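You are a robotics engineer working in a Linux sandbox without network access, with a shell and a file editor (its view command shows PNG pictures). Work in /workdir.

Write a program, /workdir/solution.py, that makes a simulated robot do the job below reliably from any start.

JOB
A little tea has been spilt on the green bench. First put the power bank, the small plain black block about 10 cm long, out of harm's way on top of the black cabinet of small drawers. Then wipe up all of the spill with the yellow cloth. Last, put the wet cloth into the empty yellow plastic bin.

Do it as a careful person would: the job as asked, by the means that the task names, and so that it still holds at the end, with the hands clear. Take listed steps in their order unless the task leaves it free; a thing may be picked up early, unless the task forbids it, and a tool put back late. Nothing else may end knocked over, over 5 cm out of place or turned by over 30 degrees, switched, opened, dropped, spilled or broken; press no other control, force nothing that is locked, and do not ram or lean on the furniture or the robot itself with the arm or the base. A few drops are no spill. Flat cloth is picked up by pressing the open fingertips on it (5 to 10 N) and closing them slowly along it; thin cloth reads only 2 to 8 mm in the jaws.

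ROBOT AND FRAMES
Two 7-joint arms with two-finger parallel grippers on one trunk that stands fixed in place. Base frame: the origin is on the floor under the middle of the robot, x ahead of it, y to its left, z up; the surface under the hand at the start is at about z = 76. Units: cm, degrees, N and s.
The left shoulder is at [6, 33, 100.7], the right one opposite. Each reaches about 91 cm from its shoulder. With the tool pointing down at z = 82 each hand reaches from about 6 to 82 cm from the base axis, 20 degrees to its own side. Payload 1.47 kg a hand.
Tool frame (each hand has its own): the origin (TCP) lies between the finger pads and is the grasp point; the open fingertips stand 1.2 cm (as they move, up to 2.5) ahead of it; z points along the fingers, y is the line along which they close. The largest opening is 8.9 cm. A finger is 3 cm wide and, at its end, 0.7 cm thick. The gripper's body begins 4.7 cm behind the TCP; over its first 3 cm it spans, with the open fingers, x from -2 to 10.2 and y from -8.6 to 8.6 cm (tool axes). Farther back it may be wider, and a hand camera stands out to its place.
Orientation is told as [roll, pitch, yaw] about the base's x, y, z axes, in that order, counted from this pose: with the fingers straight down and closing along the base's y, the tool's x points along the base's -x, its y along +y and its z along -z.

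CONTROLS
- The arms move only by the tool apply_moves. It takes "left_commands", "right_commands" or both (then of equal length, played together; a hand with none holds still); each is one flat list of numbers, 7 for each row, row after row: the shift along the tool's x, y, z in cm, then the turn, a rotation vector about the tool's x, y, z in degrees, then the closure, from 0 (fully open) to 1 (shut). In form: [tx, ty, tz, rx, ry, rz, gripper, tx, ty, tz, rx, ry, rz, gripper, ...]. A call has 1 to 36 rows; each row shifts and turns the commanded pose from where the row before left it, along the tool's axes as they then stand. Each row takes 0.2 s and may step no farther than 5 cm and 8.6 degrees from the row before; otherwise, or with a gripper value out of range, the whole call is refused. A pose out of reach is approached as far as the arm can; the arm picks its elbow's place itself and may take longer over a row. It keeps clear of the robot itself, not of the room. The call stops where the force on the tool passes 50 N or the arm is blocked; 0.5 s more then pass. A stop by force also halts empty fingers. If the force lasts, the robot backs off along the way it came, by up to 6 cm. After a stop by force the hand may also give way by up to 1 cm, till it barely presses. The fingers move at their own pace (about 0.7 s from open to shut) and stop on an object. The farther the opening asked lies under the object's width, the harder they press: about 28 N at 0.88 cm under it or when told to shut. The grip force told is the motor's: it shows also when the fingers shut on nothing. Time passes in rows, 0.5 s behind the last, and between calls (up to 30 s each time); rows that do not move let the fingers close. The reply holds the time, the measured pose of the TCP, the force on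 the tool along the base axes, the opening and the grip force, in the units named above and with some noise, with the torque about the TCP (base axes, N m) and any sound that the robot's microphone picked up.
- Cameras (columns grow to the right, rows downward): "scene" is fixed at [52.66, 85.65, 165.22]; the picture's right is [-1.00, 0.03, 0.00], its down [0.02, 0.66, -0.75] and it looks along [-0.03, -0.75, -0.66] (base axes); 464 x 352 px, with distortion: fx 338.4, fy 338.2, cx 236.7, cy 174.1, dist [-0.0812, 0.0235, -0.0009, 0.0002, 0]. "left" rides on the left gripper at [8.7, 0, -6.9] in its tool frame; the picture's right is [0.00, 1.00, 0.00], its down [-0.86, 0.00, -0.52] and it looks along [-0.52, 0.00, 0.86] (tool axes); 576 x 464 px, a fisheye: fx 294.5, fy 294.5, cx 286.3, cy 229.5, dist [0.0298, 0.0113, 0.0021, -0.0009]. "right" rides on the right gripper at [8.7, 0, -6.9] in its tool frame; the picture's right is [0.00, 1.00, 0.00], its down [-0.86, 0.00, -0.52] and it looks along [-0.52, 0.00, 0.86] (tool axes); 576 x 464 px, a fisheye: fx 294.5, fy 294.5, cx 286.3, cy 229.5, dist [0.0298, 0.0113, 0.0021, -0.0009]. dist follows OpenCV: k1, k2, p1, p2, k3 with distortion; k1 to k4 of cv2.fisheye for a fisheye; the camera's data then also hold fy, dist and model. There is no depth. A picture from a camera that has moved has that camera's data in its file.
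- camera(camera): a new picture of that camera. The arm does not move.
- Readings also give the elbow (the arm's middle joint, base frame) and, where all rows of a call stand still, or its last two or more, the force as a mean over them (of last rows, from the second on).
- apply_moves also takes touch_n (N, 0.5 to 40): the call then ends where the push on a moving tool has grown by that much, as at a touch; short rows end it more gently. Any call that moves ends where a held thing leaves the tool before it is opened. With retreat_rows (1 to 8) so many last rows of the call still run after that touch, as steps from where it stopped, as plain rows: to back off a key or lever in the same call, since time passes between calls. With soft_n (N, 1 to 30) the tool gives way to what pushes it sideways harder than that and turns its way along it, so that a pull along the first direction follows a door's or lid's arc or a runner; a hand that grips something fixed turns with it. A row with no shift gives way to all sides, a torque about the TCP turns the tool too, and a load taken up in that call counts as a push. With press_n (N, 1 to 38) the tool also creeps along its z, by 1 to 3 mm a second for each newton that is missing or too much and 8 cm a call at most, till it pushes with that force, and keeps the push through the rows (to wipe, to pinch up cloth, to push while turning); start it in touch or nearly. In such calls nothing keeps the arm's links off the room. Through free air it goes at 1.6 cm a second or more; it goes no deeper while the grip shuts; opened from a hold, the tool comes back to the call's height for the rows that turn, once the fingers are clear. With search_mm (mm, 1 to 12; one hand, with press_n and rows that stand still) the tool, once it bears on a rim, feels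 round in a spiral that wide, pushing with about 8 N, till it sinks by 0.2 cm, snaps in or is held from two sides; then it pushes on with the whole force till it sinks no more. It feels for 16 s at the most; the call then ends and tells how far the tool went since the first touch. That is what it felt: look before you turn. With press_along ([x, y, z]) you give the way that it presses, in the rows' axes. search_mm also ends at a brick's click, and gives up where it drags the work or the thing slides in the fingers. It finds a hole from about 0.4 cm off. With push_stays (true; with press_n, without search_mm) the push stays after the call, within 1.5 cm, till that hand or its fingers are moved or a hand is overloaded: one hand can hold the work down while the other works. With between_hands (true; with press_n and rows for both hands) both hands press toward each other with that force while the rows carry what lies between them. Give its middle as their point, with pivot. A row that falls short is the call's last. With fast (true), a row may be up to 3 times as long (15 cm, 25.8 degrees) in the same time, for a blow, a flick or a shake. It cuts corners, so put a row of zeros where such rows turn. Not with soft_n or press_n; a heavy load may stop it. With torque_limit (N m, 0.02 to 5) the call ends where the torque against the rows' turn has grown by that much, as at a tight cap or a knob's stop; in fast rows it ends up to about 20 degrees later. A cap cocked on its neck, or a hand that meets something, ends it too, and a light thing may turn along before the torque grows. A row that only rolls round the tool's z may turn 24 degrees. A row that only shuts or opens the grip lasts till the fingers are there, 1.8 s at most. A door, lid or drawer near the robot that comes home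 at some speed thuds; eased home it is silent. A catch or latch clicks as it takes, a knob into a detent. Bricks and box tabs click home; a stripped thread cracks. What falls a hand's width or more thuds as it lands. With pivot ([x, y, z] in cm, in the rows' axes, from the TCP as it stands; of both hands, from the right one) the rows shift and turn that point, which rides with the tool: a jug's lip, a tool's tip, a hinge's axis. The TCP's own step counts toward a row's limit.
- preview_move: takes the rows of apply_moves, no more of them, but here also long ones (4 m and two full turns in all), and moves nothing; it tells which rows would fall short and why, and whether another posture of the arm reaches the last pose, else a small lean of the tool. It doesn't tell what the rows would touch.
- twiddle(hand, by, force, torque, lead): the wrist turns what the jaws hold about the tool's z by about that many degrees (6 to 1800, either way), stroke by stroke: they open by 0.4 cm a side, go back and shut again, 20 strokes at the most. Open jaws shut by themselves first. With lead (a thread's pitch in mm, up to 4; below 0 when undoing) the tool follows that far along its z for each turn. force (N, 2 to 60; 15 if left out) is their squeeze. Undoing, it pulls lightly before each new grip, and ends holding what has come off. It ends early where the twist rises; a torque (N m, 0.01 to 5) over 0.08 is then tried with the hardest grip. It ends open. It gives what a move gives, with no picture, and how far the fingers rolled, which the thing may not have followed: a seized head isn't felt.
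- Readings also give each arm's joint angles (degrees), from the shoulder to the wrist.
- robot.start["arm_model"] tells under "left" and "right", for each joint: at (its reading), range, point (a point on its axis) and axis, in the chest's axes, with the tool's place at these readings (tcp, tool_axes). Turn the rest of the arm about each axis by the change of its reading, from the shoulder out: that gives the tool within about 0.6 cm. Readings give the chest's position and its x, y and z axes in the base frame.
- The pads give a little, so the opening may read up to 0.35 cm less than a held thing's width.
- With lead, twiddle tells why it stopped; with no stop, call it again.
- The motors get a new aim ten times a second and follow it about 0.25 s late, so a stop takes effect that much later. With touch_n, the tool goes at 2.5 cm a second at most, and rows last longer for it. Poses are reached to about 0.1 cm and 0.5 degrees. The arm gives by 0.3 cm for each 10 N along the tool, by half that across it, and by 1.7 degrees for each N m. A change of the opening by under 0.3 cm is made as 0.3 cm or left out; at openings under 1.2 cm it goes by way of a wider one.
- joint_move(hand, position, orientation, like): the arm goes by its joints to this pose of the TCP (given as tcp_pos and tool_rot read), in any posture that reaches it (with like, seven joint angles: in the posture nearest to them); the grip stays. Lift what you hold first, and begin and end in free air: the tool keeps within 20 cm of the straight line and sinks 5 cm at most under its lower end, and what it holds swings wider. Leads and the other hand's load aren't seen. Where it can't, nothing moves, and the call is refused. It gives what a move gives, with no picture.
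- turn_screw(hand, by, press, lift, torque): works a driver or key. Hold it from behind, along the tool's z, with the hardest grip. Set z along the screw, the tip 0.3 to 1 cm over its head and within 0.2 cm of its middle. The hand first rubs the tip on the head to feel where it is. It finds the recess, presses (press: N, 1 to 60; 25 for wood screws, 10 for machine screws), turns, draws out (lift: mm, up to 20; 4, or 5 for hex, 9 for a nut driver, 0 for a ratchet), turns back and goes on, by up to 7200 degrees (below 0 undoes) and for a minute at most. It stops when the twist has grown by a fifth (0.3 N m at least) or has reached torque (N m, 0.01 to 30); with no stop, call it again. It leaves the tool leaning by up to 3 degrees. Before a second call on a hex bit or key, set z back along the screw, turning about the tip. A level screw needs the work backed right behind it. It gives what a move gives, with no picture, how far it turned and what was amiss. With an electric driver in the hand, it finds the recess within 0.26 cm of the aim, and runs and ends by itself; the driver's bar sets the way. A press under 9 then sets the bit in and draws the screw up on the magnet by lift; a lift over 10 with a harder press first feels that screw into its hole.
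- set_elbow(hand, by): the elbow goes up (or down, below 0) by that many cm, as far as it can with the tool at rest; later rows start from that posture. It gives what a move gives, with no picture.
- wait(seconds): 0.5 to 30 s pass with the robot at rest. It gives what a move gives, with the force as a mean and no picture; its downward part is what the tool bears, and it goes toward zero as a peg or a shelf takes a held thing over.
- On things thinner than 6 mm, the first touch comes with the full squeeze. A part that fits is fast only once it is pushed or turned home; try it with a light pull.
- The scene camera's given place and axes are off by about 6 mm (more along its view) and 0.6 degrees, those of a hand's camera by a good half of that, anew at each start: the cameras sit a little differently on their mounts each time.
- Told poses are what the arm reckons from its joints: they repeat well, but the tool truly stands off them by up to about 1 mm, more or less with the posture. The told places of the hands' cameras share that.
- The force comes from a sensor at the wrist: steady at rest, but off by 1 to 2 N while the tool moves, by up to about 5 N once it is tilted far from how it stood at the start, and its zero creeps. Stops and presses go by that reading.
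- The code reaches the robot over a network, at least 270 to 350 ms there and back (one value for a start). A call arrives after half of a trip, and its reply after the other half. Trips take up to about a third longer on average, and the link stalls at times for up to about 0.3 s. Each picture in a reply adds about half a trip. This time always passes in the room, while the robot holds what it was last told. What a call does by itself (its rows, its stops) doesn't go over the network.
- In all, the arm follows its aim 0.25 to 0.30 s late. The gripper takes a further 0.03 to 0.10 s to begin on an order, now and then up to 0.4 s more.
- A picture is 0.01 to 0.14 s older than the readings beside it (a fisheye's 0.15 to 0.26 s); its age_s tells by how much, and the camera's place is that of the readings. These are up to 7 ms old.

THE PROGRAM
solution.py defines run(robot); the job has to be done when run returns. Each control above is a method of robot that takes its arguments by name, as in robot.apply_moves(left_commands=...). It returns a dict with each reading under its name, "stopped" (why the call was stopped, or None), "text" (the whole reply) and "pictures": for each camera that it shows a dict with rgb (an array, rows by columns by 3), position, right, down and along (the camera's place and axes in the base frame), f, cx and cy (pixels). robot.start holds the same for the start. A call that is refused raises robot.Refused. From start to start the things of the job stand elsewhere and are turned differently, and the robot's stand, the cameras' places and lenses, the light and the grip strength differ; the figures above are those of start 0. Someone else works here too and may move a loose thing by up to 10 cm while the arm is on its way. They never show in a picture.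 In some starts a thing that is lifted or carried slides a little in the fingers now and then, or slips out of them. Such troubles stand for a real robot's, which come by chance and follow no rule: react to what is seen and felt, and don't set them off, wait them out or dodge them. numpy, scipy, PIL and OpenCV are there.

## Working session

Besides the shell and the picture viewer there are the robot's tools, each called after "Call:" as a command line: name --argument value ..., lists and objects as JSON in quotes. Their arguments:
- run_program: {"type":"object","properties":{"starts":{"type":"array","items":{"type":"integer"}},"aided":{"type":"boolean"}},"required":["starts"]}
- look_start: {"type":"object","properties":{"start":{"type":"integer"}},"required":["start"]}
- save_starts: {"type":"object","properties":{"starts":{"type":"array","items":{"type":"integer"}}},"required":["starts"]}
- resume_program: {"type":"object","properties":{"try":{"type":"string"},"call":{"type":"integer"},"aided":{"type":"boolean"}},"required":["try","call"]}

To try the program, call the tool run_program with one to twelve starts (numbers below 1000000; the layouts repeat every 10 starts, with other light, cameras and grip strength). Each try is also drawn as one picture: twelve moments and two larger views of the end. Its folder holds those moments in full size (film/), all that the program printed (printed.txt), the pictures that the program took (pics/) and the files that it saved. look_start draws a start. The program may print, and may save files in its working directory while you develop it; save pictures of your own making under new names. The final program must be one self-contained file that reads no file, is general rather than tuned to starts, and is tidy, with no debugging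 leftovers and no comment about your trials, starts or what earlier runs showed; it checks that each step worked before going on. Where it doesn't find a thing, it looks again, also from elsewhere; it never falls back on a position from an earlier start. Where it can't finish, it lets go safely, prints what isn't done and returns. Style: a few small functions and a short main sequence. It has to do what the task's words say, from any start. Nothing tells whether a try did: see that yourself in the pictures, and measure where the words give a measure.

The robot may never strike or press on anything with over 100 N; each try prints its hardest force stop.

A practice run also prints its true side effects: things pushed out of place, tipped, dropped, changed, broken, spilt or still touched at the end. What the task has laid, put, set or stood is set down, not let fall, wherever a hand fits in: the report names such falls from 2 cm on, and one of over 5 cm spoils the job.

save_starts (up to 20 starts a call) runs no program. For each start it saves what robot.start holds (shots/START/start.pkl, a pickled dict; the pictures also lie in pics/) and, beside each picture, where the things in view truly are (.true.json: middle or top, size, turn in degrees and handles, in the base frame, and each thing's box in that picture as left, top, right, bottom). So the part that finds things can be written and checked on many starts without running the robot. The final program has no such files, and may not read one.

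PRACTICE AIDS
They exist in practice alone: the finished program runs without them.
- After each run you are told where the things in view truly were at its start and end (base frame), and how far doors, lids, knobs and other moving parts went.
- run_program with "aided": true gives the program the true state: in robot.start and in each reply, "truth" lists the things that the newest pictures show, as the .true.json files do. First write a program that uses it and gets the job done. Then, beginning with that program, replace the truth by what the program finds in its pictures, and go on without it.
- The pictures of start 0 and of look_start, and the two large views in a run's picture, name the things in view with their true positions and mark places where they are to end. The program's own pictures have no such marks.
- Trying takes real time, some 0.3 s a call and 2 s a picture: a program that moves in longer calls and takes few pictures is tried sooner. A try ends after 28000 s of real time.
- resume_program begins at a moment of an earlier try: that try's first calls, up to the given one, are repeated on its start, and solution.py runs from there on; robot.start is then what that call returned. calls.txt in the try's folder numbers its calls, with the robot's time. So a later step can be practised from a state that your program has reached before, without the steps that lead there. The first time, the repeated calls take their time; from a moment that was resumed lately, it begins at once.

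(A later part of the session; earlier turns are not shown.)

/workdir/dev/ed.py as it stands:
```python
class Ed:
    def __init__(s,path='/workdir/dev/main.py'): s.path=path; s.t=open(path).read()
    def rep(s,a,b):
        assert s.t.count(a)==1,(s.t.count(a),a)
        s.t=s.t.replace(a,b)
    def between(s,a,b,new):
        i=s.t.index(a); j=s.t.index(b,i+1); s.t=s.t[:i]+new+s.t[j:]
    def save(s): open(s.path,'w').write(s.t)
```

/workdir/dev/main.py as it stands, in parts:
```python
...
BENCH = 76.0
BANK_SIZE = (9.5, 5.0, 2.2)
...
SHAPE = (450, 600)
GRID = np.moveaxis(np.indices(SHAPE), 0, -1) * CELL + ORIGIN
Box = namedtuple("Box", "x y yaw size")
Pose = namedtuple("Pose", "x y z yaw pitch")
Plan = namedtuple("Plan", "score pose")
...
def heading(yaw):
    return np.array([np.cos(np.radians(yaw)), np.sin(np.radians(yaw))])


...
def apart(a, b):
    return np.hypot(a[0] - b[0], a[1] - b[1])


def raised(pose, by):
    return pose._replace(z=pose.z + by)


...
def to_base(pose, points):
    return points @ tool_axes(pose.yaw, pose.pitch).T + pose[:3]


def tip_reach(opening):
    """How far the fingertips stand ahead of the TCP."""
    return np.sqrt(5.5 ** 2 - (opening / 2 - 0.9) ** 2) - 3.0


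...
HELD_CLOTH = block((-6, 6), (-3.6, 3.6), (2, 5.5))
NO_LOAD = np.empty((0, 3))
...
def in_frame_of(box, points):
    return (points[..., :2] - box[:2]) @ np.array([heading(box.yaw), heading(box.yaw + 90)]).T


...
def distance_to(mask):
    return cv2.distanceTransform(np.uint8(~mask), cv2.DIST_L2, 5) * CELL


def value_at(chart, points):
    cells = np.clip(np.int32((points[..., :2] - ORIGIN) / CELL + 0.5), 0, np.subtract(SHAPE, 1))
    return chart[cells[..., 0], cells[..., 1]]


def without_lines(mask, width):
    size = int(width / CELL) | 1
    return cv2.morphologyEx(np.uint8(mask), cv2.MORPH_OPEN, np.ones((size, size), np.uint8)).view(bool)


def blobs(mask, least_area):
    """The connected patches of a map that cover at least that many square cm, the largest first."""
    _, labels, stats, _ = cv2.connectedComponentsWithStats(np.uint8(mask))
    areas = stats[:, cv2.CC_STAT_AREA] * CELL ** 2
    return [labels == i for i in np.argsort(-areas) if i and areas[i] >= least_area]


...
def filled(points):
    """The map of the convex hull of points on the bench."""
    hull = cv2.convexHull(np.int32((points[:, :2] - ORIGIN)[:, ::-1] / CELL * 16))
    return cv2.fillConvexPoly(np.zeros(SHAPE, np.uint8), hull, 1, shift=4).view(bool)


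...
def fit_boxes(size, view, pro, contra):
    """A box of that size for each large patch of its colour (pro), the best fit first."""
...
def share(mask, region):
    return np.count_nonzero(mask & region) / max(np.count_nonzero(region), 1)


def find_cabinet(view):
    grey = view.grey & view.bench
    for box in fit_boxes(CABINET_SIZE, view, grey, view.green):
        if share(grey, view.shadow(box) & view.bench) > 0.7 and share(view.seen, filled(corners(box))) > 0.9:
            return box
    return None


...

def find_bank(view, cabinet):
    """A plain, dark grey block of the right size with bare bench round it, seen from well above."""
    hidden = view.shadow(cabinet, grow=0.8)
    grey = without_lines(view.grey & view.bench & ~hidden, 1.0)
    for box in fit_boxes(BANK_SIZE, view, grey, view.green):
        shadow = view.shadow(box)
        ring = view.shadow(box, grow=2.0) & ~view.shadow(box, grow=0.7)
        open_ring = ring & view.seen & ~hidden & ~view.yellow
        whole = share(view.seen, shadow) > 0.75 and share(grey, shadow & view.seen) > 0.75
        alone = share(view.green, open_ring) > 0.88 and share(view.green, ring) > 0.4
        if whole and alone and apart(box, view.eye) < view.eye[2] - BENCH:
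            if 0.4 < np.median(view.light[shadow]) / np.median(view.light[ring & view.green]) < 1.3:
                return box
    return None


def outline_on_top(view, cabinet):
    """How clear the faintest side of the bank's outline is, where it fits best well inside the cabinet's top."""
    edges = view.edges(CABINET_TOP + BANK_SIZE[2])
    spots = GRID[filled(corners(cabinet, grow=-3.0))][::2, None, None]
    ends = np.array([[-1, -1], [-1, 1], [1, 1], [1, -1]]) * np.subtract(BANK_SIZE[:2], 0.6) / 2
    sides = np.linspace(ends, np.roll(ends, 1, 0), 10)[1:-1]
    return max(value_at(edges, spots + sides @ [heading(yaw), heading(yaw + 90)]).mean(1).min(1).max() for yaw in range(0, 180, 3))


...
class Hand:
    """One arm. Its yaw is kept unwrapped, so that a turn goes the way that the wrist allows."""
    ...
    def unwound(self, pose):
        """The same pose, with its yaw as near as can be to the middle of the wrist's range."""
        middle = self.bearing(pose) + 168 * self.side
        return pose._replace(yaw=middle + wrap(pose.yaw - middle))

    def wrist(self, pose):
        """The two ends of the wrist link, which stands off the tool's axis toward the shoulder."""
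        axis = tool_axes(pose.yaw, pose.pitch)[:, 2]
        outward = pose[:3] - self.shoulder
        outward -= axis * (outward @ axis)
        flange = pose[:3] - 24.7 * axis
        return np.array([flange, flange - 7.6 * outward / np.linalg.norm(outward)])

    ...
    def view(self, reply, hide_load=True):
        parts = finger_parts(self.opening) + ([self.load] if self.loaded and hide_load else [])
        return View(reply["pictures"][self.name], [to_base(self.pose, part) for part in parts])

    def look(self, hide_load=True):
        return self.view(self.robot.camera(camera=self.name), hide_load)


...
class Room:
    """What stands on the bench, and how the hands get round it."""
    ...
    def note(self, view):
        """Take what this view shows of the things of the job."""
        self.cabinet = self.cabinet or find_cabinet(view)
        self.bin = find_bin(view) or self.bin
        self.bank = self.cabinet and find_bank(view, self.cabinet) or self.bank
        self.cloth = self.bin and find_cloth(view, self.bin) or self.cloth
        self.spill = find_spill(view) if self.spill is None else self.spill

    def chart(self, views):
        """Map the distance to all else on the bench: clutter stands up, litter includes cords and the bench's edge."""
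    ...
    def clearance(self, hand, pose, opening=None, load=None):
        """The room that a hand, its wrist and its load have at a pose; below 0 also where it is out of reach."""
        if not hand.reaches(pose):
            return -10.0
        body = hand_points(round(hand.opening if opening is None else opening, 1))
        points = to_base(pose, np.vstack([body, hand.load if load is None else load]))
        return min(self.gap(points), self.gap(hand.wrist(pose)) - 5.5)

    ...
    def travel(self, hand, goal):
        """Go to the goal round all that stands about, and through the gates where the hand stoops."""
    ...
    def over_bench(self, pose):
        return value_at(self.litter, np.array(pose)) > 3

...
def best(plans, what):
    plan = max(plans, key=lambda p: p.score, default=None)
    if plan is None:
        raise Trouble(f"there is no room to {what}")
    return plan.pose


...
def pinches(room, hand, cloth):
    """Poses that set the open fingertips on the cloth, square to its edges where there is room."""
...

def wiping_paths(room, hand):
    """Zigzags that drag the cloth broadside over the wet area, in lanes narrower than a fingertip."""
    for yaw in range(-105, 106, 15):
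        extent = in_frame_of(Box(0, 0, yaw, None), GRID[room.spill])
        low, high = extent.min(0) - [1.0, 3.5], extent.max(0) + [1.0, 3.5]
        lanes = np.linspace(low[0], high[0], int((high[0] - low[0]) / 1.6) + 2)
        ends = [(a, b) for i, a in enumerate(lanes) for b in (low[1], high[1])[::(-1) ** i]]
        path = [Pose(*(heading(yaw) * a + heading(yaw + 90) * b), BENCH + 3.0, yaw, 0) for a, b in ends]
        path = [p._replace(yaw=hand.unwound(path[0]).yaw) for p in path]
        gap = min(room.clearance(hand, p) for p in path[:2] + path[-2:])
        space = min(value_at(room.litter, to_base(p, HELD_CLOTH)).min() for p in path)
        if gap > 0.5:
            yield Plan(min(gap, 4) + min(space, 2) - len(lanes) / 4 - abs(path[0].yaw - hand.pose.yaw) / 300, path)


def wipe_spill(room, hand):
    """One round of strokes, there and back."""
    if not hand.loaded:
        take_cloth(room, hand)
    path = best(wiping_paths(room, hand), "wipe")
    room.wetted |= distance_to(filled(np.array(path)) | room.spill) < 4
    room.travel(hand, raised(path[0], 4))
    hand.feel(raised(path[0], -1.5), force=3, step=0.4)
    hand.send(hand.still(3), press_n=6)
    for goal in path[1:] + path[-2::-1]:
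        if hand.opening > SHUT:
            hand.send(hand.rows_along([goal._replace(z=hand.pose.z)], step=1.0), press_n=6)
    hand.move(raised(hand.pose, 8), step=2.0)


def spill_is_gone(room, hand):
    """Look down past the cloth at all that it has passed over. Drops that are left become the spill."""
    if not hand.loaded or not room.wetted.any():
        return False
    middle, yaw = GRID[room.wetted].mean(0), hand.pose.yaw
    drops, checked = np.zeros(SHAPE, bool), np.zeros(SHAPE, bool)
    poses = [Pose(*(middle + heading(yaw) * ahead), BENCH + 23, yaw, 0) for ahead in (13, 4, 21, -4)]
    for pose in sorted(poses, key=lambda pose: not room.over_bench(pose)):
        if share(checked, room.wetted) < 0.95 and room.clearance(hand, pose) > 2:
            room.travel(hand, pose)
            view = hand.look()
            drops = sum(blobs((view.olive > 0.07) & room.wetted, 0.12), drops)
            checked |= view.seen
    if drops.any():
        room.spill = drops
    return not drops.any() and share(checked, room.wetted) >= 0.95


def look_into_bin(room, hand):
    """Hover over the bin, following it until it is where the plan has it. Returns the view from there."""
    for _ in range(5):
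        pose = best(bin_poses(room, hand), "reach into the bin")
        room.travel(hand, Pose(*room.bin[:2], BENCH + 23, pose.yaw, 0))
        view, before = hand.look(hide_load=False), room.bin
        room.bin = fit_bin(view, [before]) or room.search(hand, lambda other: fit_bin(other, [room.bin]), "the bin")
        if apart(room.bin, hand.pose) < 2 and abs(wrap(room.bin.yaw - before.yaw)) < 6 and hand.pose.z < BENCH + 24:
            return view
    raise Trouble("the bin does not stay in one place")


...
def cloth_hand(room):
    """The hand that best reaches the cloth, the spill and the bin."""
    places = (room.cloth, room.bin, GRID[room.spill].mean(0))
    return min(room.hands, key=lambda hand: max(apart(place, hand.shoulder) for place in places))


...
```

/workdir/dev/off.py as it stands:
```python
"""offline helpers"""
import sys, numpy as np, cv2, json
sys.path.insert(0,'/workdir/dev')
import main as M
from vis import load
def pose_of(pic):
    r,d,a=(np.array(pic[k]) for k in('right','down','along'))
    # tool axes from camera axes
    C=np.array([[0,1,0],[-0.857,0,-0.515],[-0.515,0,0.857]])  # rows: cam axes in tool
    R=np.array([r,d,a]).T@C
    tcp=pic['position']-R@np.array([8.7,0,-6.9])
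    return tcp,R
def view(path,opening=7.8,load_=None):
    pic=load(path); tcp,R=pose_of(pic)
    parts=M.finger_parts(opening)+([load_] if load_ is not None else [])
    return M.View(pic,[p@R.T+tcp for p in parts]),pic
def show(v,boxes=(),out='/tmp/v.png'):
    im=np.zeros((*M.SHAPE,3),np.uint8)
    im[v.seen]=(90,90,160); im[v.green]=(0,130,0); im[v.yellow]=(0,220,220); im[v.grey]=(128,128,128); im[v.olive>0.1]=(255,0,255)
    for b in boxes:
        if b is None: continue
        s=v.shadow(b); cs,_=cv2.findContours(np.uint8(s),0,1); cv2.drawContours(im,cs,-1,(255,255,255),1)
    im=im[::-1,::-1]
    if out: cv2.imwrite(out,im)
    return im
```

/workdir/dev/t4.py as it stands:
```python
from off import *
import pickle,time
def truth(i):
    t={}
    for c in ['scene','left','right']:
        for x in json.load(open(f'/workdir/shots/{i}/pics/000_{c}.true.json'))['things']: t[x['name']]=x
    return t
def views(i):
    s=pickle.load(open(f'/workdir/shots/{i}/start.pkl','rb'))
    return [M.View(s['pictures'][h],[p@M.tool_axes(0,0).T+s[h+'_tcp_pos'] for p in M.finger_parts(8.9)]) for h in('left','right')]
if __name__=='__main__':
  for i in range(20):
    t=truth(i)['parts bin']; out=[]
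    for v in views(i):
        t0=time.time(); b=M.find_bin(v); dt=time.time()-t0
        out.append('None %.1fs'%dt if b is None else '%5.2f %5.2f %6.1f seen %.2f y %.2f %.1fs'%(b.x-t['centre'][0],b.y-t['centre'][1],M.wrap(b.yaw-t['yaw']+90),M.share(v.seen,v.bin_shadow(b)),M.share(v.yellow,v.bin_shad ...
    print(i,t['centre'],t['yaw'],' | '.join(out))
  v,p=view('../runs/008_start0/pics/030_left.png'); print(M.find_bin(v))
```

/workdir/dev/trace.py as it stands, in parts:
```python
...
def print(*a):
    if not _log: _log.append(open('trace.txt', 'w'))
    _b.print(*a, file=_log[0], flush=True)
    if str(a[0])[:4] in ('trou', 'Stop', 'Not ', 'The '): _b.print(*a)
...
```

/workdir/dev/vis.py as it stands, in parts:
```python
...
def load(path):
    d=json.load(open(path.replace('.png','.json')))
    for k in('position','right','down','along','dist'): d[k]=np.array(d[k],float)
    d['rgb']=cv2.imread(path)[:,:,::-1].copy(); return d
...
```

View /tmp/m.png

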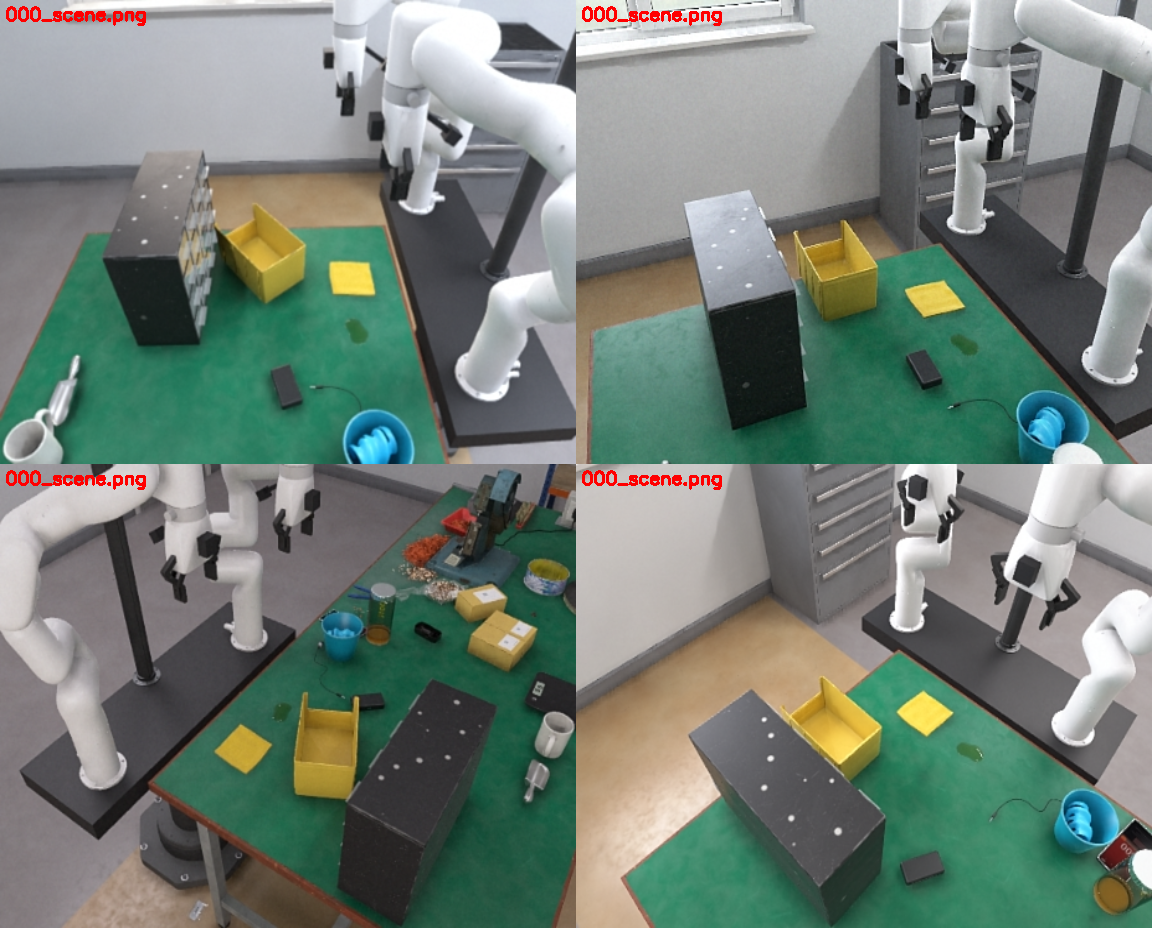

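```bash
cd /workdir/dev; cat > t10.py <<'E'
from t4 import *
import glob,re
from multiprocessing import Pool
from main import *
def cands(view,cabinet):
    hidden = view.shadow(cabinet, grow=0.8)
    grey = without_lines(view.grey & view.bench & ~hidden, 1.0)
    for box in fit_boxes(BANK_SIZE, view, grey, view.green):
        shadow = view.shadow(box)
        ring = view.shadow(box, grow=2.0) & ~view.shadow(box, grow=0.7)
        open_ring = ring & view.seen & ~hidden & ~view.yellow
        if not (ring&view.green).any(): continue
        yield '(%.0f,%.0f) seen %.2f grey %.2f ring %.2f %.2f l %.2f far %.2f'%(box.x,box.y,share(view.seen, shadow),share(grey, shadow & view.seen),share(view.green, open_ring),share(view.green, ring),np.median(view.light[shadow]) / np.median(view.light[ring & view.green]),apart(box, view.eye)/(view.eye[2] - BENCH))
def one(a):
    p,i=a
    t=truth(i%10); c=t['parts cabinet top']['top']; cab=M.Box(c[0],c[1],90,M.CABINET_SIZE)
    v,pic=view(p); tcp,R=pose_of(pic)
    return '%s %s: %s'%(p[8:],np.round(tcp),' | '.join(cands(v,cab)))
if __name__=='__main__':
    jobs=[]
    for d in sorted(glob.glob('../runs/01[38]_start*')):
        i=int(d.split('start')[1]); seen=set()
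        for p in sorted(glob.glob(d+'/pics/*_left.png')):
            j=json.load(open(p[:-3]+'json')); key=tuple(np.round(np.array(j['position'])/3))
            if j['position'][2]>115 and j['position'][1]>10 and key not in seen: seen.add(key); jobs.append((p,i))
    for r in Pool(2).imap(one,jobs): print(r)
E
python3 t10.py 2>&1 | cut -c1-330
```

```text
013_start11/pics/000_left.png [ 36.  16. 122.]: (48,16) seen 1.00 grey 0.87 ring 1.00 1.00 l 0.97 far 0.40 | (27,61) seen 1.00 grey 0.48 ring 0.53 0.50 l 0.25 far 0.86
013_start11/pics/004_left.png [ 50.  18. 118.]: (99,62) seen 0.92 grey 0.99 ring 0.94 0.50 l 0.90 far 1.21 | (49,15) seen 1.00 grey 0.91 ring 1.00 1.00 l 0.61 far 0.10
013_start12/pics/000_left.png [ 29.  13. 127.]: (49,19) seen 1.00 grey 0.78 ring 1.00 1.00 l 0.94 far 0.49 | (28,60) seen 1.00 grey 0.45 ring 0.64 0.64 l 0.25 far 0.81
013_start12/pics/004_left.png [ 50.  18. 118.]: (98,62) seen 0.96 grey 1.00 ring 0.85 0.47 l 0.90 far 1.20 | (48,19) seen 1.00 grey 0.87 ring 1.00 1.00 l 0.62 far 0.09
013_start13/pics/000_left.png [ 37.  13. 122.]: (72,16) seen 1.00 grey 0.78 ring 1.00 0.88 l 0.59 far 0.82 | (27,55) seen 1.00 grey 0.46 ring 0.50 0.50 l 0.24 far 0.81
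013_start13/pics/004_left.png [ 50.  18. 118.]: (99,59) seen 1.00 grey 1.00 ring 0.43 0.30 l 1.09 far 1.16 | (72,15) seen 1.00 grey 0.84 ring 1.00 0.90 l 0.84 far 0.36 | (57,68) seen 0.51 grey 0.91 ring 1.00 0.81 l 0.35 far 0.96
013_start15/pics/000_left.png [ 28.  15. 128.]: (44,31) seen 1.00 grey 0.79 ring 1.00 1.00 l 0.74 far 0.50 | (32,64) seen 0.89 grey 0.44 ring 0.47 0.36 l 0.23 far 0.87
013_start15/pics/004_left.png [ 50.  18. 118.]: (43,33) seen 0.49 grey 0.93 ring 1.00 0.52 l 0.79 far 0.33 | (102,68) seen 0.48 grey 0.97 ring 1.00 0.74 l 0.74 far 1.33 | (27,66) seen 0.44 grey 0.62 ring 0.27 0.12 l 0.85 far 1.04
018_start20/pics/000_left.png [ 32.  22. 125.]: (54,35) seen 1.00 grey 0.76 ring 1.00 1.00 l 0.77 far 0.58 | (27,64) seen 0.88 grey 0.45 ring 0.38 0.30 l 0.26 far 0.75
018_start20/pics/004_left.png [ 50.  18. 118.]: (100,65) seen 0.61 grey 0.99 ring 1.00 0.77 l 0.76 far 1.26 | (53,35) seen 0.95 grey 0.85 ring 1.00 0.78 l 0.61 far 0.33
018_start20/pics/008_left.png [ 54.  34. 118.]: (100,65) seen 0.70 grey 0.99 ring 1.00 0.72 l 0.65 far 1.00 | (54,35) seen 1.00 grey 0.87 ring 1.00 1.00 l 0.61 far 0.07
018_start22/pics/000_left.png [ 37.  12. 122.]: (48,19) seen 1.00 grey 0.85 ring 1.00 1.00 l 0.96 far 0.38 | (27,60) seen 1.00 grey 0.45 ring 0.55 0.55 l 0.24 far 0.89
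018_start22/pics/004_left.png [ 50.  18. 118.]: (99,63) seen 0.87 grey 0.99 ring 1.00 0.55 l 0.85 far 1.22 | (49,19) seen 1.00 grey 0.88 ring 1.00 1.00 l 0.61 far 0.08
018_start22/pics/061_left.png [ 54.  34. 118.]: (99,62) seen 0.96 grey 1.00 ring 0.98 0.48 l 0.80 far 0.96 | (62,25) seen 1.00 grey 0.84 ring 1.00 1.00 l 0.69 far 0.19 | (67,-17) seen 1.00 grey 0.40 ring 0.57 0.31 l 1.13 far 0.99
018_start24/pics/000_left.png [ 30.  13. 130.]: (54,20) seen 1.00 grey 0.77 ring 1.00 1.00 l 0.82 far 0.56 | (27,55) seen 1.00 grey 0.47 ring 0.57 0.57 l 0.20 far 0.70
018_start24/pics/004_left.png [ 50.  18. 118.]: (99,60) seen 1.00 grey 1.00 ring 0.60 0.32 l 1.00 far 1.18 | (55,20) seen 1.00 grey 0.90 ring 1.00 1.00 l 0.66 far 0.05 | (27,58) seen 0.36 grey 0.82 ring 0.68 0.20 l 0.29 far 0.90
018_start25/pics/000_left.png [ 32.  22. 129.]: (44,31) seen 1.00 grey 0.85 ring 1.00 1.00 l 0.79 far 0.37 | (32,64) seen 0.95 grey 0.47 ring 0.45 0.32 l 0.23 far 0.71
018_start25/pics/004_left.png [ 50.  18. 118.]: (44,32) seen 0.57 grey 0.95 ring 1.00 0.54 l 0.79 far 0.32 | (33,63) seen 0.94 grey 0.31 ring 0.15 0.10 l 0.86 far 0.95
018_start25/pics/008_left.png [ 54.  34. 118.]: (44,32) seen 1.00 grey 0.86 ring 1.00 1.00 l 0.72 far 0.26 | (103,67) seen 0.46 grey 0.98 ring 1.00 0.74 l 0.66 far 1.08
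018_start25/pics/056_left.png [ 85.  13. 113.]: (105,65) seen 0.50 grey 0.98 ring 1.00 0.74 l 0.59 far 1.15
018_start26/pics/000_left.png [ 34.  20. 127.]: (55,27) seen 1.00 grey 0.77 ring 0.99 0.99 l 0.85 far 0.53 | (28,55) seen 1.00 grey 0.46 ring 0.52 0.52 l 0.23 far 0.60 | (56,68) seen 0.50 grey 0.92 ring 0.79 0.66 l 0.43 far 0.99
018_start26/pics/004_left.png [ 50.  18. 118.]: (98,60) seen 1.00 grey 1.00 ring 0.21 0.12 l 0.98 far 1.18 | (55,26) seen 1.00 grey 0.83 ring 1.00 1.00 l 0.64 far 0.15 | (56,67) seen 0.60 grey 0.88 ring 1.00 0.81 l 0.35 far 0.93 | (105,38) seen 0.58 grey 0.93 ring 1.00 0.81 l 1.77 far 1.05
018_start26/pics/008_left.png [ 54.  34. 118.]: (99,61) seen 1.00 grey 1.00 ring 0.07 0.04 l 1.04 far 0.93 | (55,26) seen 1.00 grey 0.86 ring 0.99 0.99 l 0.62 far 0.15 | (70,-28) seen 1.00 grey 0.39 ring 0.40 0.32 l 1.02 far 1.21 | (56,67) seen 0.61 grey 0.89 ring 1.00 0.80 l 0.40 far 0.63 | (105,38) seen 0.54 grey 0.93 ring 1.0
018_start26/pics/065_left.png [ 36.  14. 118.]: (24,54) seen 0.99 grey 0.46 ring 0.45 0.34 l 0.42 far 0.86 | (56,67) seen 0.60 grey 0.89 ring 1.00 0.83 l 0.32 far 1.07
018_start28/pics/000_left.png [ 37.  13. 122.]: (27,60) seen 1.00 grey 0.46 ring 0.57 0.56 l 0.24 far 0.89 | (68,24) seen 1.00 grey 0.73 ring 1.00 1.00 l 0.67 far 0.79
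018_start28/pics/004_left.png [ 50.  18. 118.]: (99,62) seen 0.90 grey 0.98 ring 0.98 0.53 l 0.90 far 1.21 | (69,25) seen 1.00 grey 0.85 ring 1.00 1.00 l 0.99 far 0.33
018_start28/pics/008_left.png [ 54.  34. 118.]: (99,62) seen 0.96 grey 1.00 ring 0.97 0.49 l 0.78 far 0.96 | (69,25) seen 1.00 grey 0.90 ring 1.00 1.00 l 0.85 far 0.29
018_start29/pics/000_left.png [ 33.  21. 122.]: (51,12) seen 1.00 grey 0.80 ring 1.00 1.00 l 0.83 far 0.53 | (27,65) seen 0.76 grey 0.46 ring 0.38 0.33 l 0.24 far 0.84
018_start29/pics/004_left.png [ 50.  18. 118.]: (101,65) seen 0.60 grey 0.98 ring 1.00 0.77 l 0.71 far 1.27 | (52,13) seen 1.00 grey 0.89 ring 1.00 1.00 l 0.60 far 0.11
```

```bash
cd /workdir/dev; cp main.py main_v2.py; cat > e20.py <<'E'
from ed import Ed
e=Ed()
e.between('def find_bank(view, cabinet):','def outline_on_top','''def find_bank(view, cabinet):
    """A plain, dark grey block of the right size with bare bench round it, within reach and seen from well above."""
    hidden = view.shadow(cabinet, grow=0.8)
    grey = without_lines(view.grey & view.bench & ~hidden, 1.0)
    for box in fit_boxes(BANK_SIZE, view, grey, view.green):
        shadow = view.shadow(box)
        ring = view.shadow(box, grow=2.0) & ~view.shadow(box, grow=0.7)
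        open_ring = ring & view.seen & ~hidden & ~view.yellow
        whole = share(view.seen, shadow) > 0.75 and share(grey, shadow & view.seen) > 0.75
        alone = share(view.green, open_ring) > 0.88 and share(view.green, ring) > 0.4
        if whole and alone and in_work_area(box) and apart(box, view.eye) < view.eye[2] - BENCH:
            if 0.4 < np.median(view.light[shadow]) / np.median(view.light[ring & view.green]) < 1.3:
                return box
    return None


''')
e.rep('''def raised(pose, by):''','''def in_work_area(place):
    return apart(place, (0, 0)) < 92 and abs(place[1]) < 56


def raised(pose, by):''')
e.between('def wiping_paths(room, hand):','def wipe_spill','''def zigzag(hand, area, yaw, pitch, overrun):
    """Poses that drag the cloth broadside over an area, in lanes narrower than a fingertip."""
    extent = in_frame_of(Box(0, 0, yaw, None), GRID[area]) + [tip_reach(0) * np.sin(np.radians(pitch)), 0]
    low, high = extent.min(0) - overrun, extent.max(0) + overrun
    lanes = np.linspace(low[0], high[0], int((high[0] - low[0]) / 1.6) + 2)
    ends = [(a, b) for i, a in enumerate(lanes) for b in (low[1], high[1])[::(-1) ** i]]
    return hand.aligned([Pose(*(heading(yaw) * a + heading(yaw + 90) * b), BENCH + 3.0, yaw, pitch) for a, b in ends])


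def wiping_paths(room, hand):
    """Zigzags over the spill. The hand leans or the strokes are shorter where room is scarce; only the cloth may brush things."""
    for yaw, pitch, overrun in product(range(0, 360, 15), (0, -15, 15), ((1.0, 3.5), (0.0, 1.5))):
        path = zigzag(hand, room.spill, yaw, pitch, overrun)
        rim = path + [Pose(*np.mean(pair, 0)) for pair in (path[:2], path[-2:])]
        gap = min(room.clearance(hand, path[0]), *(room.clearance(hand, p, load=NO_LOAD) for p in rim))
        if gap > 0.5:
            space = min(value_at(room.litter, to_base(p, HELD_CLOTH)).min() for p in path)
            effort = len(path) / 8 + abs(pitch) / 10 + abs(path[0].yaw - hand.pose.yaw) / 300
            yield Plan(min(gap, 3) + min(space, 2) / 2 + overrun[1] - effort, path)


''')
e.between('def spill_is_gone(room, hand):','def look_into_bin','''def inspections(room, hand):
    """Series of poses from which the camera sees all the wetted area, strip by strip, past the hanging cloth."""
    for yaw in range(0, 360, 30):
        extent = in_frame_of(Box(0, 0, yaw, None), GRID[room.wetted])
        borders = np.linspace(extent[:, 0].min(), extent[:, 0].max(), int(np.ptp(extent[:, 0]) / 12) + 2)
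        spots = [heading(yaw) * (middle + 8.5) + heading(yaw + 90) * extent[:, 1].mean() for middle in (borders[1:] + borders[:-1]) / 2]
        poses = hand.aligned([Pose(*spot, BENCH + 23, yaw, 0) for spot in spots])
        if all(room.clearance(hand, pose) > 2 for pose in poses):
            yield Plan(np.mean([room.over_bench(pose) for pose in poses]) - len(poses) / 4 - abs(poses[0].yaw - hand.pose.yaw) / 400, poses)


def spill_is_gone(room, hand):
    """Look at all that the cloth has passed over. Drops that are left become the spill."""
    if not hand.loaded or not room.wetted.any():
        return False
    drops, checked = np.zeros(SHAPE, bool), np.zeros(SHAPE, bool)
    for pose in best(inspections(room, hand), "look at the wiped place"):
        room.travel(hand, pose)
        view = hand.look()
        drops = sum(blobs((view.olive > 0.07) & room.wetted, 0.12), drops)
        checked |= view.seen
    if drops.any():
        room.spill = drops
    return not drops.any() and share(checked, room.wetted) > 0.9


''')
e.rep('''    def wrist(self, pose):''','''    def aligned(self, poses):
        """Poses of one yaw, all unwound like the first."""
        return [pose._replace(yaw=self.unwound(poses[0]).yaw) for pose in poses]

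    def wrist(self, pose):''')
e.save()
E
python3 e20.py; cat t6.py | head -40; cat mk.sh
```

```text
from off import *
import glob
def edges(pic,level):
    px=M.to_pixels(pic,np.dstack([M.GRID,np.full(M.SHAPE,level)]))
    g=cv2.GaussianBlur(np.log(np.float32(pic['rgb']).mean(2)+15),(0,0),1.3)
    e=np.hypot(*np.gradient(g))
    e=cv2.dilate(e,np.ones((3,3),np.uint8))
    return cv2.remap(e,px,None,cv2.INTER_LINEAR)
def pick(run,cond):
    return [f for f in sorted(glob.glob(f'../runs/{run}/pics/*_left.png')+glob.glob(f'../runs/{run}/pics/*_right.png')) if cond(*pose_of(load(f)),f)]
if __name__=='__main__':
  ims=[];ims2=[]
  for run in ('010_start0','011_start0','012_start5','012_start7'):
    f=pick(run,lambda t,R,f:t[0]>75 and t[2]>112)[-1]; p=load(f); t,_=pose_of(p)
    e=edges(p,108.2); c=np.int32((t[:2]+[3,0]-M.ORIGIN)/M.CELL)
    ims.append(cv2.resize(np.uint8(np.clip(e*3000,0,255))[c[0]-75:c[0]+75,c[1]-75:c[1]+75][::-1,::-1],None,fx=3,fy=3,interpolation=0))
  for run,k in (('011_start0',-1),('012_start7',-1),('012_start5',-1),('011_start0',0)):
    f=pick(run,lambda t,R,f:t[0]>55 and 96<t[2]<98 and 'right' in f)[k]; p=load(f); t,_=pose_of(p)
    e=edges(p,76); c=np.int32((t[:2]-M.ORIGIN)/M.CELL)
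    ims2.append(cv2.resize(np.uint8(np.clip(e*3000,0,255))[c[0]-75:c[0]+75,c[1]-75:c[1]+75][::-1,::-1],None,fx=3,fy=3,interpolation=0))
  cv2.imwrite('/tmp/v.png',np.vstack([np.hstack(ims),np.hstack(ims2)]))
cd /workdir; cat dev/main.py dev/trace.py > solution.py; python3 -c "import solution" && echo ok
```

```bash
cd /workdir/dev; cat > t11.py <<'E'
from t4 import *
import glob
from multiprocessing import Pool
from main import *
class Fake:
    start={'left_tool_rot':[0,0,90],'left_tcp_pos':[32,46,120],'left_opening':8.9,'right_tool_rot':[0,0,-90],'right_tcp_pos':[32,-46,120],'right_opening':8.9}
def room_of(d):
    hands=[Hand(Fake,'left'),Hand(Fake,'right')]; room=Room(hands)
    vs=[view(p,8.9)[0] for p in [d+'/pics/000_left.png',d+'/pics/000_right.png']+sorted(glob.glob(d+'/pics/*_left.png'))[1:2]]
    room.cabinet=find_cabinet(vs[-1])
    for v in vs: room.note(v)
    room.chart(vs); return room
def one(d):
    room=room_of(d); hand=cloth_hand(room)
    hand.pose=best(pinches(room,hand,room.cloth),'x'); hand.opening=0.5; hand.load=HELD_CLOTH
    t0=time.time(); plans=sorted(wiping_paths(room,hand),key=lambda p:-p.score); dt=time.time()-t0
    path=plans[0].pose; room.wetted=distance_to(filled(np.array(path)) | room.spill) < 4
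    hand.pose=raised(path[0],8)
    ins=best(inspections(room,hand),'y')
    return '%s %s pinch, %d plans %.1fs best %.2f n%d %s | %s'%(d[8:],hand.name,len(plans),dt,plans[0].score,len(path),np.round(path[0]),[tuple(int(x) for x in p) for p in ins])
if __name__=='__main__':
    for r in Pool(2).imap(one,sorted(glob.glob('../runs/01[38]_start*'))+['../runs/012_start7']): print(r)
E
python3 t11.py
```

```text
013_start11 right pinch, 126 plans 1.5s best 5.94 n10 [  36.   23.   79. -165.    0.] | [(33, 13, 99, -120, 0), (27, 3, 99, -120, 0)]
013_start12 right pinch, 123 plans 1.5s best 5.75 n14 [ 29.  20.  79. -90.   0.] | [(35, 10, 99, -90, 0), (35, 2, 99, -90, 0)]
013_start13 right pinch, 120 plans 1.5s best 6.00 n12 [31.  3. 79. -0.  0.] | [(39, 10, 99, 0, 0), (47, 10, 99, 0, 0)]
013_start15 right pinch, 92 plans 1.4s best 5.75 n12 [  41.   27.   79. -165.    0.] | [(36, 17, 99, -150, 0), (28, 12, 99, -150, 0)]
018_start20 right pinch, 109 plans 1.5s best 5.75 n12 [  36.   28.   79. -165.    0.] | [(31, 17, 99, -150, 0), (23, 13, 99, -150, 0)]
018_start22 right pinch, 126 plans 1.6s best 5.31 n12 [  36.   23.   79. -165.    0.] | [(32, 12, 99, -119, 0), (27, 2, 99, -119, 0)]
018_start24 right pinch, 120 plans 1.5s best 6.00 n10 [  36.   17.   79. -165.    0.] | [(32, 7, 99, -119, 0), (27, -2, 99, -119, 0)]
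018_start25 right pinch, 92 plans 1.4s best 6.00 n10 [  41.   27.   79. -165.    0.] | [(38, 16, 99, -119, 0), (32, 7, 99, -119, 0)]
018_start26 left pinch, 6 plans 1.5s best 2.00 n12 [ 32.   4.  79.   0. -15.] | [(39, 10, 99, 0, 0), (47, 10, 99, 0, 0)]
018_start28 right pinch, 126 plans 1.5s best 5.75 n14 [ 29.  20.  79. -90.   0.] | [(35, 10, 99, -90, 0), (35, 2, 99, -90, 0)]
018_start29 right pinch, 107 plans 1.5s best 5.75 n14 [ 29.  25.  79. -90.   0.] | [(35, 15, 99, -89, 0), (35, 7, 99, -89, 0)]
012_start7 right pinch, 125 plans 1.5s best 6.00 n10 [39.  2. 79. 15.  0.] | [(43, 8, 99, -30, 0), (52, 2, 99, -30, 0)]
```

```bash
cd /workdir; sh dev/mk.sh
```

```text
ok
```

Call:
run_program --starts '[30,32,35,36,38]'

```text
start 30: the program ran to its end; ended at 245 s after 98 calls; force stops 0; side effects: none; picture: runs/019_start30/film.png
truly, at the start (base frame, cm): power bank middle [53.7, 35.0, 77.1], turned 107.0 degrees; parts cabinet top top [83.5, 3.0, 106.0], turned -90.0 degrees; microfibre cloth middle [34.4, 2.7, 76.3], its own corners [[28.5, 9.0, 76.5], [28.4, -2.6, 76.5], [39.9, -3.5, 76.3], [40.1, 8.2, 76.3]], 100% lying open; parts bin middle [60.7, -2.5, 82.2], turned 38.0 degrees
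truly, at the end (base frame, cm): power bank middle [83.2, 3.6, 107.1], turned 166.0 degrees; parts cabinet top top [83.5, 3.0, 106.0], turned -90.0 degrees; microfibre cloth middle [60.8, -3.8, 77.4], its own corners [[54.5, -1.4, 76.7], [63.4, -8.3, 76.7], [66.4, -3.7, 76.7], [62.0, 2.1, 76.7]], 55% lying open; parts bin middle [60.7, -2.5, 82.3], turned 38.0 degrees; tea bottle cap middle [43.3, 65.7, 93.3], turned -162.0 degrees; used blue glove middle [36.7, 52.0, 81.3]; teal scrap pail middle [36.4, 52.4, 81.3], turned -90.0 degrees; tea bottle middle [43.3, 65.7, 85.0], turned -162.0 degrees
truly, parts that move: top left parts cabinet drawer slides from 0 (shut) to 125 (open) mm: 0 at the start, 0 to 0 on the way, 0 at the end; top second parts cabinet drawer slides from 0 (shut) to 125 (open) mm: 0 at the start, 0 to 0 on the way, 0 at the end; second left parts cabinet drawer slides from 0 (shut) to 125 (open) mm: 0 at the start, 0 to 0 on the way, 0 at the end; top third parts cabinet drawer slides from 0 (shut) to 125 (open) mm: 0 at the start, 0 to 0 on the way, 0 at the end; second second parts cabinet drawer slides from 0 (shut) to 125 (open) mm: 0 at the start, 0 to 0 on the way, 0 at the end; third left parts cabinet drawer slides from 0 (shut) to 125 (open) mm: 0 at the start, 0 to 0 on the way, 0 at the end; bottom left parts cabinet drawer slides from 0 (shut) to 125 (open) mm: 0 at the start, 0 to 0 on the way, 0 at the end; bottom second parts cabinet drawer slides from 0 (shut) to 125 (open) mm: 0 at the start, 0 to 0 on the way, 0 at the end
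The job is done.

start 32: the program ran to its end; ended at 269 s after 94 calls; force stops 0; side effects: none; picture: runs/019_start32/film.png
truly, at the start (base frame, cm): power bank middle [48.2, 19.0, 77.1], turned -92.0 degrees; parts cabinet top top [83.5, -2.0, 106.0], turned -90.0 degrees; microfibre cloth middle [34.4, -2.3, 76.3], its own corners [[28.5, 4.0, 76.5], [28.4, -7.6, 76.5], [39.9, -8.5, 76.3], [40.1, 3.2, 76.3]], 100% lying open; parts bin middle [56.9, -16.6, 82.2], turned 1.0 degrees
truly, at the end (base frame, cm): power bank middle [83.0, -1.9, 107.1], turned 165.0 degrees; parts cabinet top top [83.5, -2.0, 106.0], turned -90.0 degrees; microfibre cloth middle [57.1, -15.7, 77.6], its own corners [[54.4, -9.7, 76.7], [52.2, -20.1, 76.7], [61.4, -20.9, 76.9], [57.6, -10.9, 76.7]], 55% lying open; parts bin middle [56.9, -16.6, 82.3], turned 1.0 degrees; used blue glove middle [36.7, 47.0, 81.3]; teal scrap pail middle [36.4, 47.4, 81.3], turned -90.0 degrees
truly, parts that move: top left parts cabinet drawer slides from 0 (shut) to 125 (open) mm: 0 at the start, 0 to 0 on the way, 0 at the end; top second parts cabinet drawer slides from 0 (shut) to 125 (open) mm: 0 at the start, 0 to 0 on the way, 0 at the end; second left parts cabinet drawer slides from 0 (shut) to 125 (open) mm: 0 at the start, 0 to 0 on the way, 0 at the end; second second parts cabinet drawer slides from 0 (shut) to 125 (open) mm: 0 at the start, 0 to 0 on the way, 0 at the end; top third parts cabinet drawer slides from 0 (shut) to 125 (open) mm: 0 at the start, 0 to 0 on the way, 0 at the end; third left parts cabinet drawer slides from 0 (shut) to 125 (open) mm: 0 at the start, 0 to 0 on the way, 0 at the end; bottom left parts cabinet drawer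 slides from 0 (shut) to 125 (open) mm: 0 at the start, 0 to 0 on the way, 0 at the end; third second parts cabinet drawer slides from 0 (shut) to 125 (open) mm: 0 at the start, 0 to 0 on the way, 0 at the end
The job is done.

start 35: the program ran to its end; ended at 324 s after 127 calls; force stops 0; side effects: power bank tipped; picture: runs/019_start35/film.png
truly, at the start (base frame, cm): power bank middle [43.7, 31.8, 77.1], turned 5.0 degrees; parts cabinet top top [88.5, 3.0, 106.0], turned -90.0 degrees; microfibre cloth middle [39.4, 2.7, 76.3], its own corners [[33.5, 9.0, 76.5], [33.4, -2.6, 76.5], [44.9, -3.5, 76.3], [45.1, 8.2, 76.3]], 100% lying open; parts bin middle [64.1, -10.3, 82.2], turned -85.0 degrees
truly, at the end (base frame, cm): power bank middle [88.8, 12.6, 107.1], turned 166.0 degrees; parts cabinet top top [88.5, 3.0, 106.0], turned -90.0 degrees; microfibre cloth middle [63.2, -10.8, 77.4], its own corners [[58.0, -14.0, 76.7], [68.6, -11.7, 76.7], [68.6, -7.7, 76.7], [57.3, -10.2, 76.7]], 54% lying open; parts bin middle [64.1, -10.3, 82.3], turned -85.0 degrees; tea bottle cap middle [48.3, 65.7, 93.3], turned -162.0 degrees; used blue glove middle [41.7, 52.0, 81.3]; teal scrap pail middle [41.4, 52.4, 81.3], turned -90.0 degrees; tea bottle middle [48.3, 65.7, 85.0], turned -162.0 degrees
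truly, parts that move: top left parts cabinet drawer slides from 0 (shut) to 125 (open) mm: 0 at the start, 0 to 0 on the way, 0 at the end; top second parts cabinet drawer slides from 0 (shut) to 125 (open) mm: 0 at the start, 0 to 0 on the way, 0 at the end; second left parts cabinet drawer slides from 0 (shut) to 125 (open) mm: 0 at the start, 0 to 0 on the way, -0 at the end; third left parts cabinet drawer slides from 0 (shut) to 125 (open) mm: 0 at the start, 0 to 0 on the way, -0 at the end; bottom left parts cabinet drawer slides from 0 (shut) to 125 (open) mm: 0 at the start, 0 to 0 on the way, -0 at the end; third second parts cabinet drawer slides from 0 (shut) to 125 (open) mm: 0 at the start, 0 to 0 on the way, 0 at the end; bottom second parts cabinet drawer slides from 0 (shut) to 125 (open) mm: 0 at the start, 0 to 0 on the way, 0 at the end; second second parts cabinet drawer slides from 0 (shut) to 125 (open) mm: 0 at the start, 0 to 0 on the way, 0 at the end
trouble: the left hand has lost its load
The job is done.

start 36: the program ran to its end; ended at 257 s after 97 calls; force stops 0; side effects: none; picture: runs/019_start36/film.png
truly, at the start (base frame, cm): power bank middle [54.8, 26.4, 77.1], turned 41.0 degrees; parts cabinet top top [83.5, -7.0, 106.0], turned -90.0 degrees; microfibre cloth middle [34.4, -7.3, 76.3], its own corners [[28.5, -1.0, 76.5], [28.4, -12.6, 76.5], [39.9, -13.5, 76.3], [40.1, -1.8, 76.3]], 100% lying open; parts bin middle [55.3, 1.8, 82.2], turned -153.0 degrees
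truly, at the end (base frame, cm): power bank middle [83.0, -3.0, 107.1], turned -14.0 degrees; parts cabinet top top [83.5, -7.0, 106.0], turned -90.0 degrees; microfibre cloth middle [54.4, 3.1, 77.5], its own corners [[50.6, 7.8, 76.7], [53.3, -2.5, 76.6], [59.5, 0.7, 76.7], [53.5, 8.7, 76.7]], 50% lying open; parts bin middle [55.3, 1.8, 82.3], turned -153.0 degrees; tea bottle cap middle [43.3, 55.7, 93.3], turned -162.0 degrees; used blue glove middle [36.7, 42.0, 81.3]; tea bottle middle [43.3, 55.7, 85.0], turned -162.0 degrees; teal scrap pail middle [36.4, 42.4, 81.3], turned -90.0 degrees; earphone middle [29.3, 41.2, 76.7], turned -85.0 degrees; phone middle [30.6, 54.8, 76.4], turned -102.0 degrees
truly, parts that move: top left parts cabinet drawer slides from 0 (shut) to 125 (open) mm: 0 at the start, 0 to 0 on the way, 0 at the end; top second parts cabinet drawer slides from 0 (shut) to 125 (open) mm: 0 at the start, 0 to 0 on the way, 0 at the end; second left parts cabinet drawer slides from 0 (shut) to 125 (open) mm: 0 at the start, 0 to 0 on the way, 0 at the end; third left parts cabinet drawer slides from 0 (shut) to 125 (open) mm: 0 at the start, 0 to 0 on the way, 0 at the end; bottom left parts cabinet drawer slides from 0 (shut) to 125 (open) mm: 0 at the start, 0 to 0 on the way, 0 at the end; bottom second parts cabinet drawer slides from 0 (shut) to 125 (open) mm: 0 at the start, 0 to 0 on the way, 0 at the end; third second parts cabinet drawer slides from 0 (shut) to 125 (open) mm: 0 at the start, 0 to 0 on the way, 0 at the end; second second parts cabinet drawer slides from 0 (shut) to 125 (open) mm: 0 at the start, 0 to 0 on the way, 0 at the end
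The job is done.

start 38: the program ran to its end; ended at 246 s after 98 calls; force stops 0; side effects: none; picture: runs/019_start38/film.png
truly, at the start (base frame, cm): power bank middle [68.6, 24.6, 77.1], turned -30.0 degrees; parts cabinet top top [83.5, -2.0, 106.0], turned -90.0 degrees; microfibre cloth middle [34.4, -2.3, 76.3], its own corners [[28.5, 4.0, 76.5], [28.4, -7.6, 76.5], [39.9, -8.5, 76.3], [40.1, 3.2, 76.3]], 100% lying open; parts bin middle [60.4, -14.5, 82.2], turned -1.0 degrees
truly, at the end (base frame, cm): power bank middle [83.2, -1.9, 107.1], turned -15.0 degrees; parts cabinet top top [83.5, -2.0, 106.0], turned -90.0 degrees; microfibre cloth middle [59.6, -13.2, 77.3], its own corners [[59.0, -6.9, 76.7], [59.2, -18.3, 76.7], [63.4, -18.5, 76.7], [62.2, -8.3, 76.7]], 55% lying open; parts bin middle [60.4, -14.5, 82.3], turned -1.0 degrees; tea bottle cap middle [43.3, 60.7, 93.3], turned -162.0 degrees; used blue glove middle [36.7, 47.0, 81.3]; teal scrap pail middle [36.4, 47.4, 81.3], turned -90.0 degrees; tea bottle middle [43.3, 60.7, 85.0], turned -162.0 degrees
truly, parts that move: top left parts cabinet drawer slides from 0 (shut) to 125 (open) mm: 0 at the start, 0 to 0 on the way, 0 at the end; top second parts cabinet drawer slides from 0 (shut) to 125 (open) mm: 0 at the start, 0 to 0 on the way, 0 at the end; second left parts cabinet drawer slides from 0 (shut) to 125 (open) mm: 0 at the start, 0 to 0 on the way, 0 at the end; second second parts cabinet drawer slides from 0 (shut) to 125 (open) mm: 0 at the start, 0 to 0 on the way, 0 at the end; top third parts cabinet drawer slides from 0 (shut) to 125 (open) mm: 0 at the start, 0 to 0 on the way, 0 at the end; third left parts cabinet drawer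 slides from 0 (shut) to 125 (open) mm: 0 at the start, 0 to 0 on the way, 0 at the end; bottom left parts cabinet drawer slides from 0 (shut) to 125 (open) mm: 0 at the start, 0 to 0 on the way, 0 at the end; third second parts cabinet drawer slides from 0 (shut) to 125 (open) mm: 0 at the start, 0 to 0 on the way, 0 at the end
The job is done.
```

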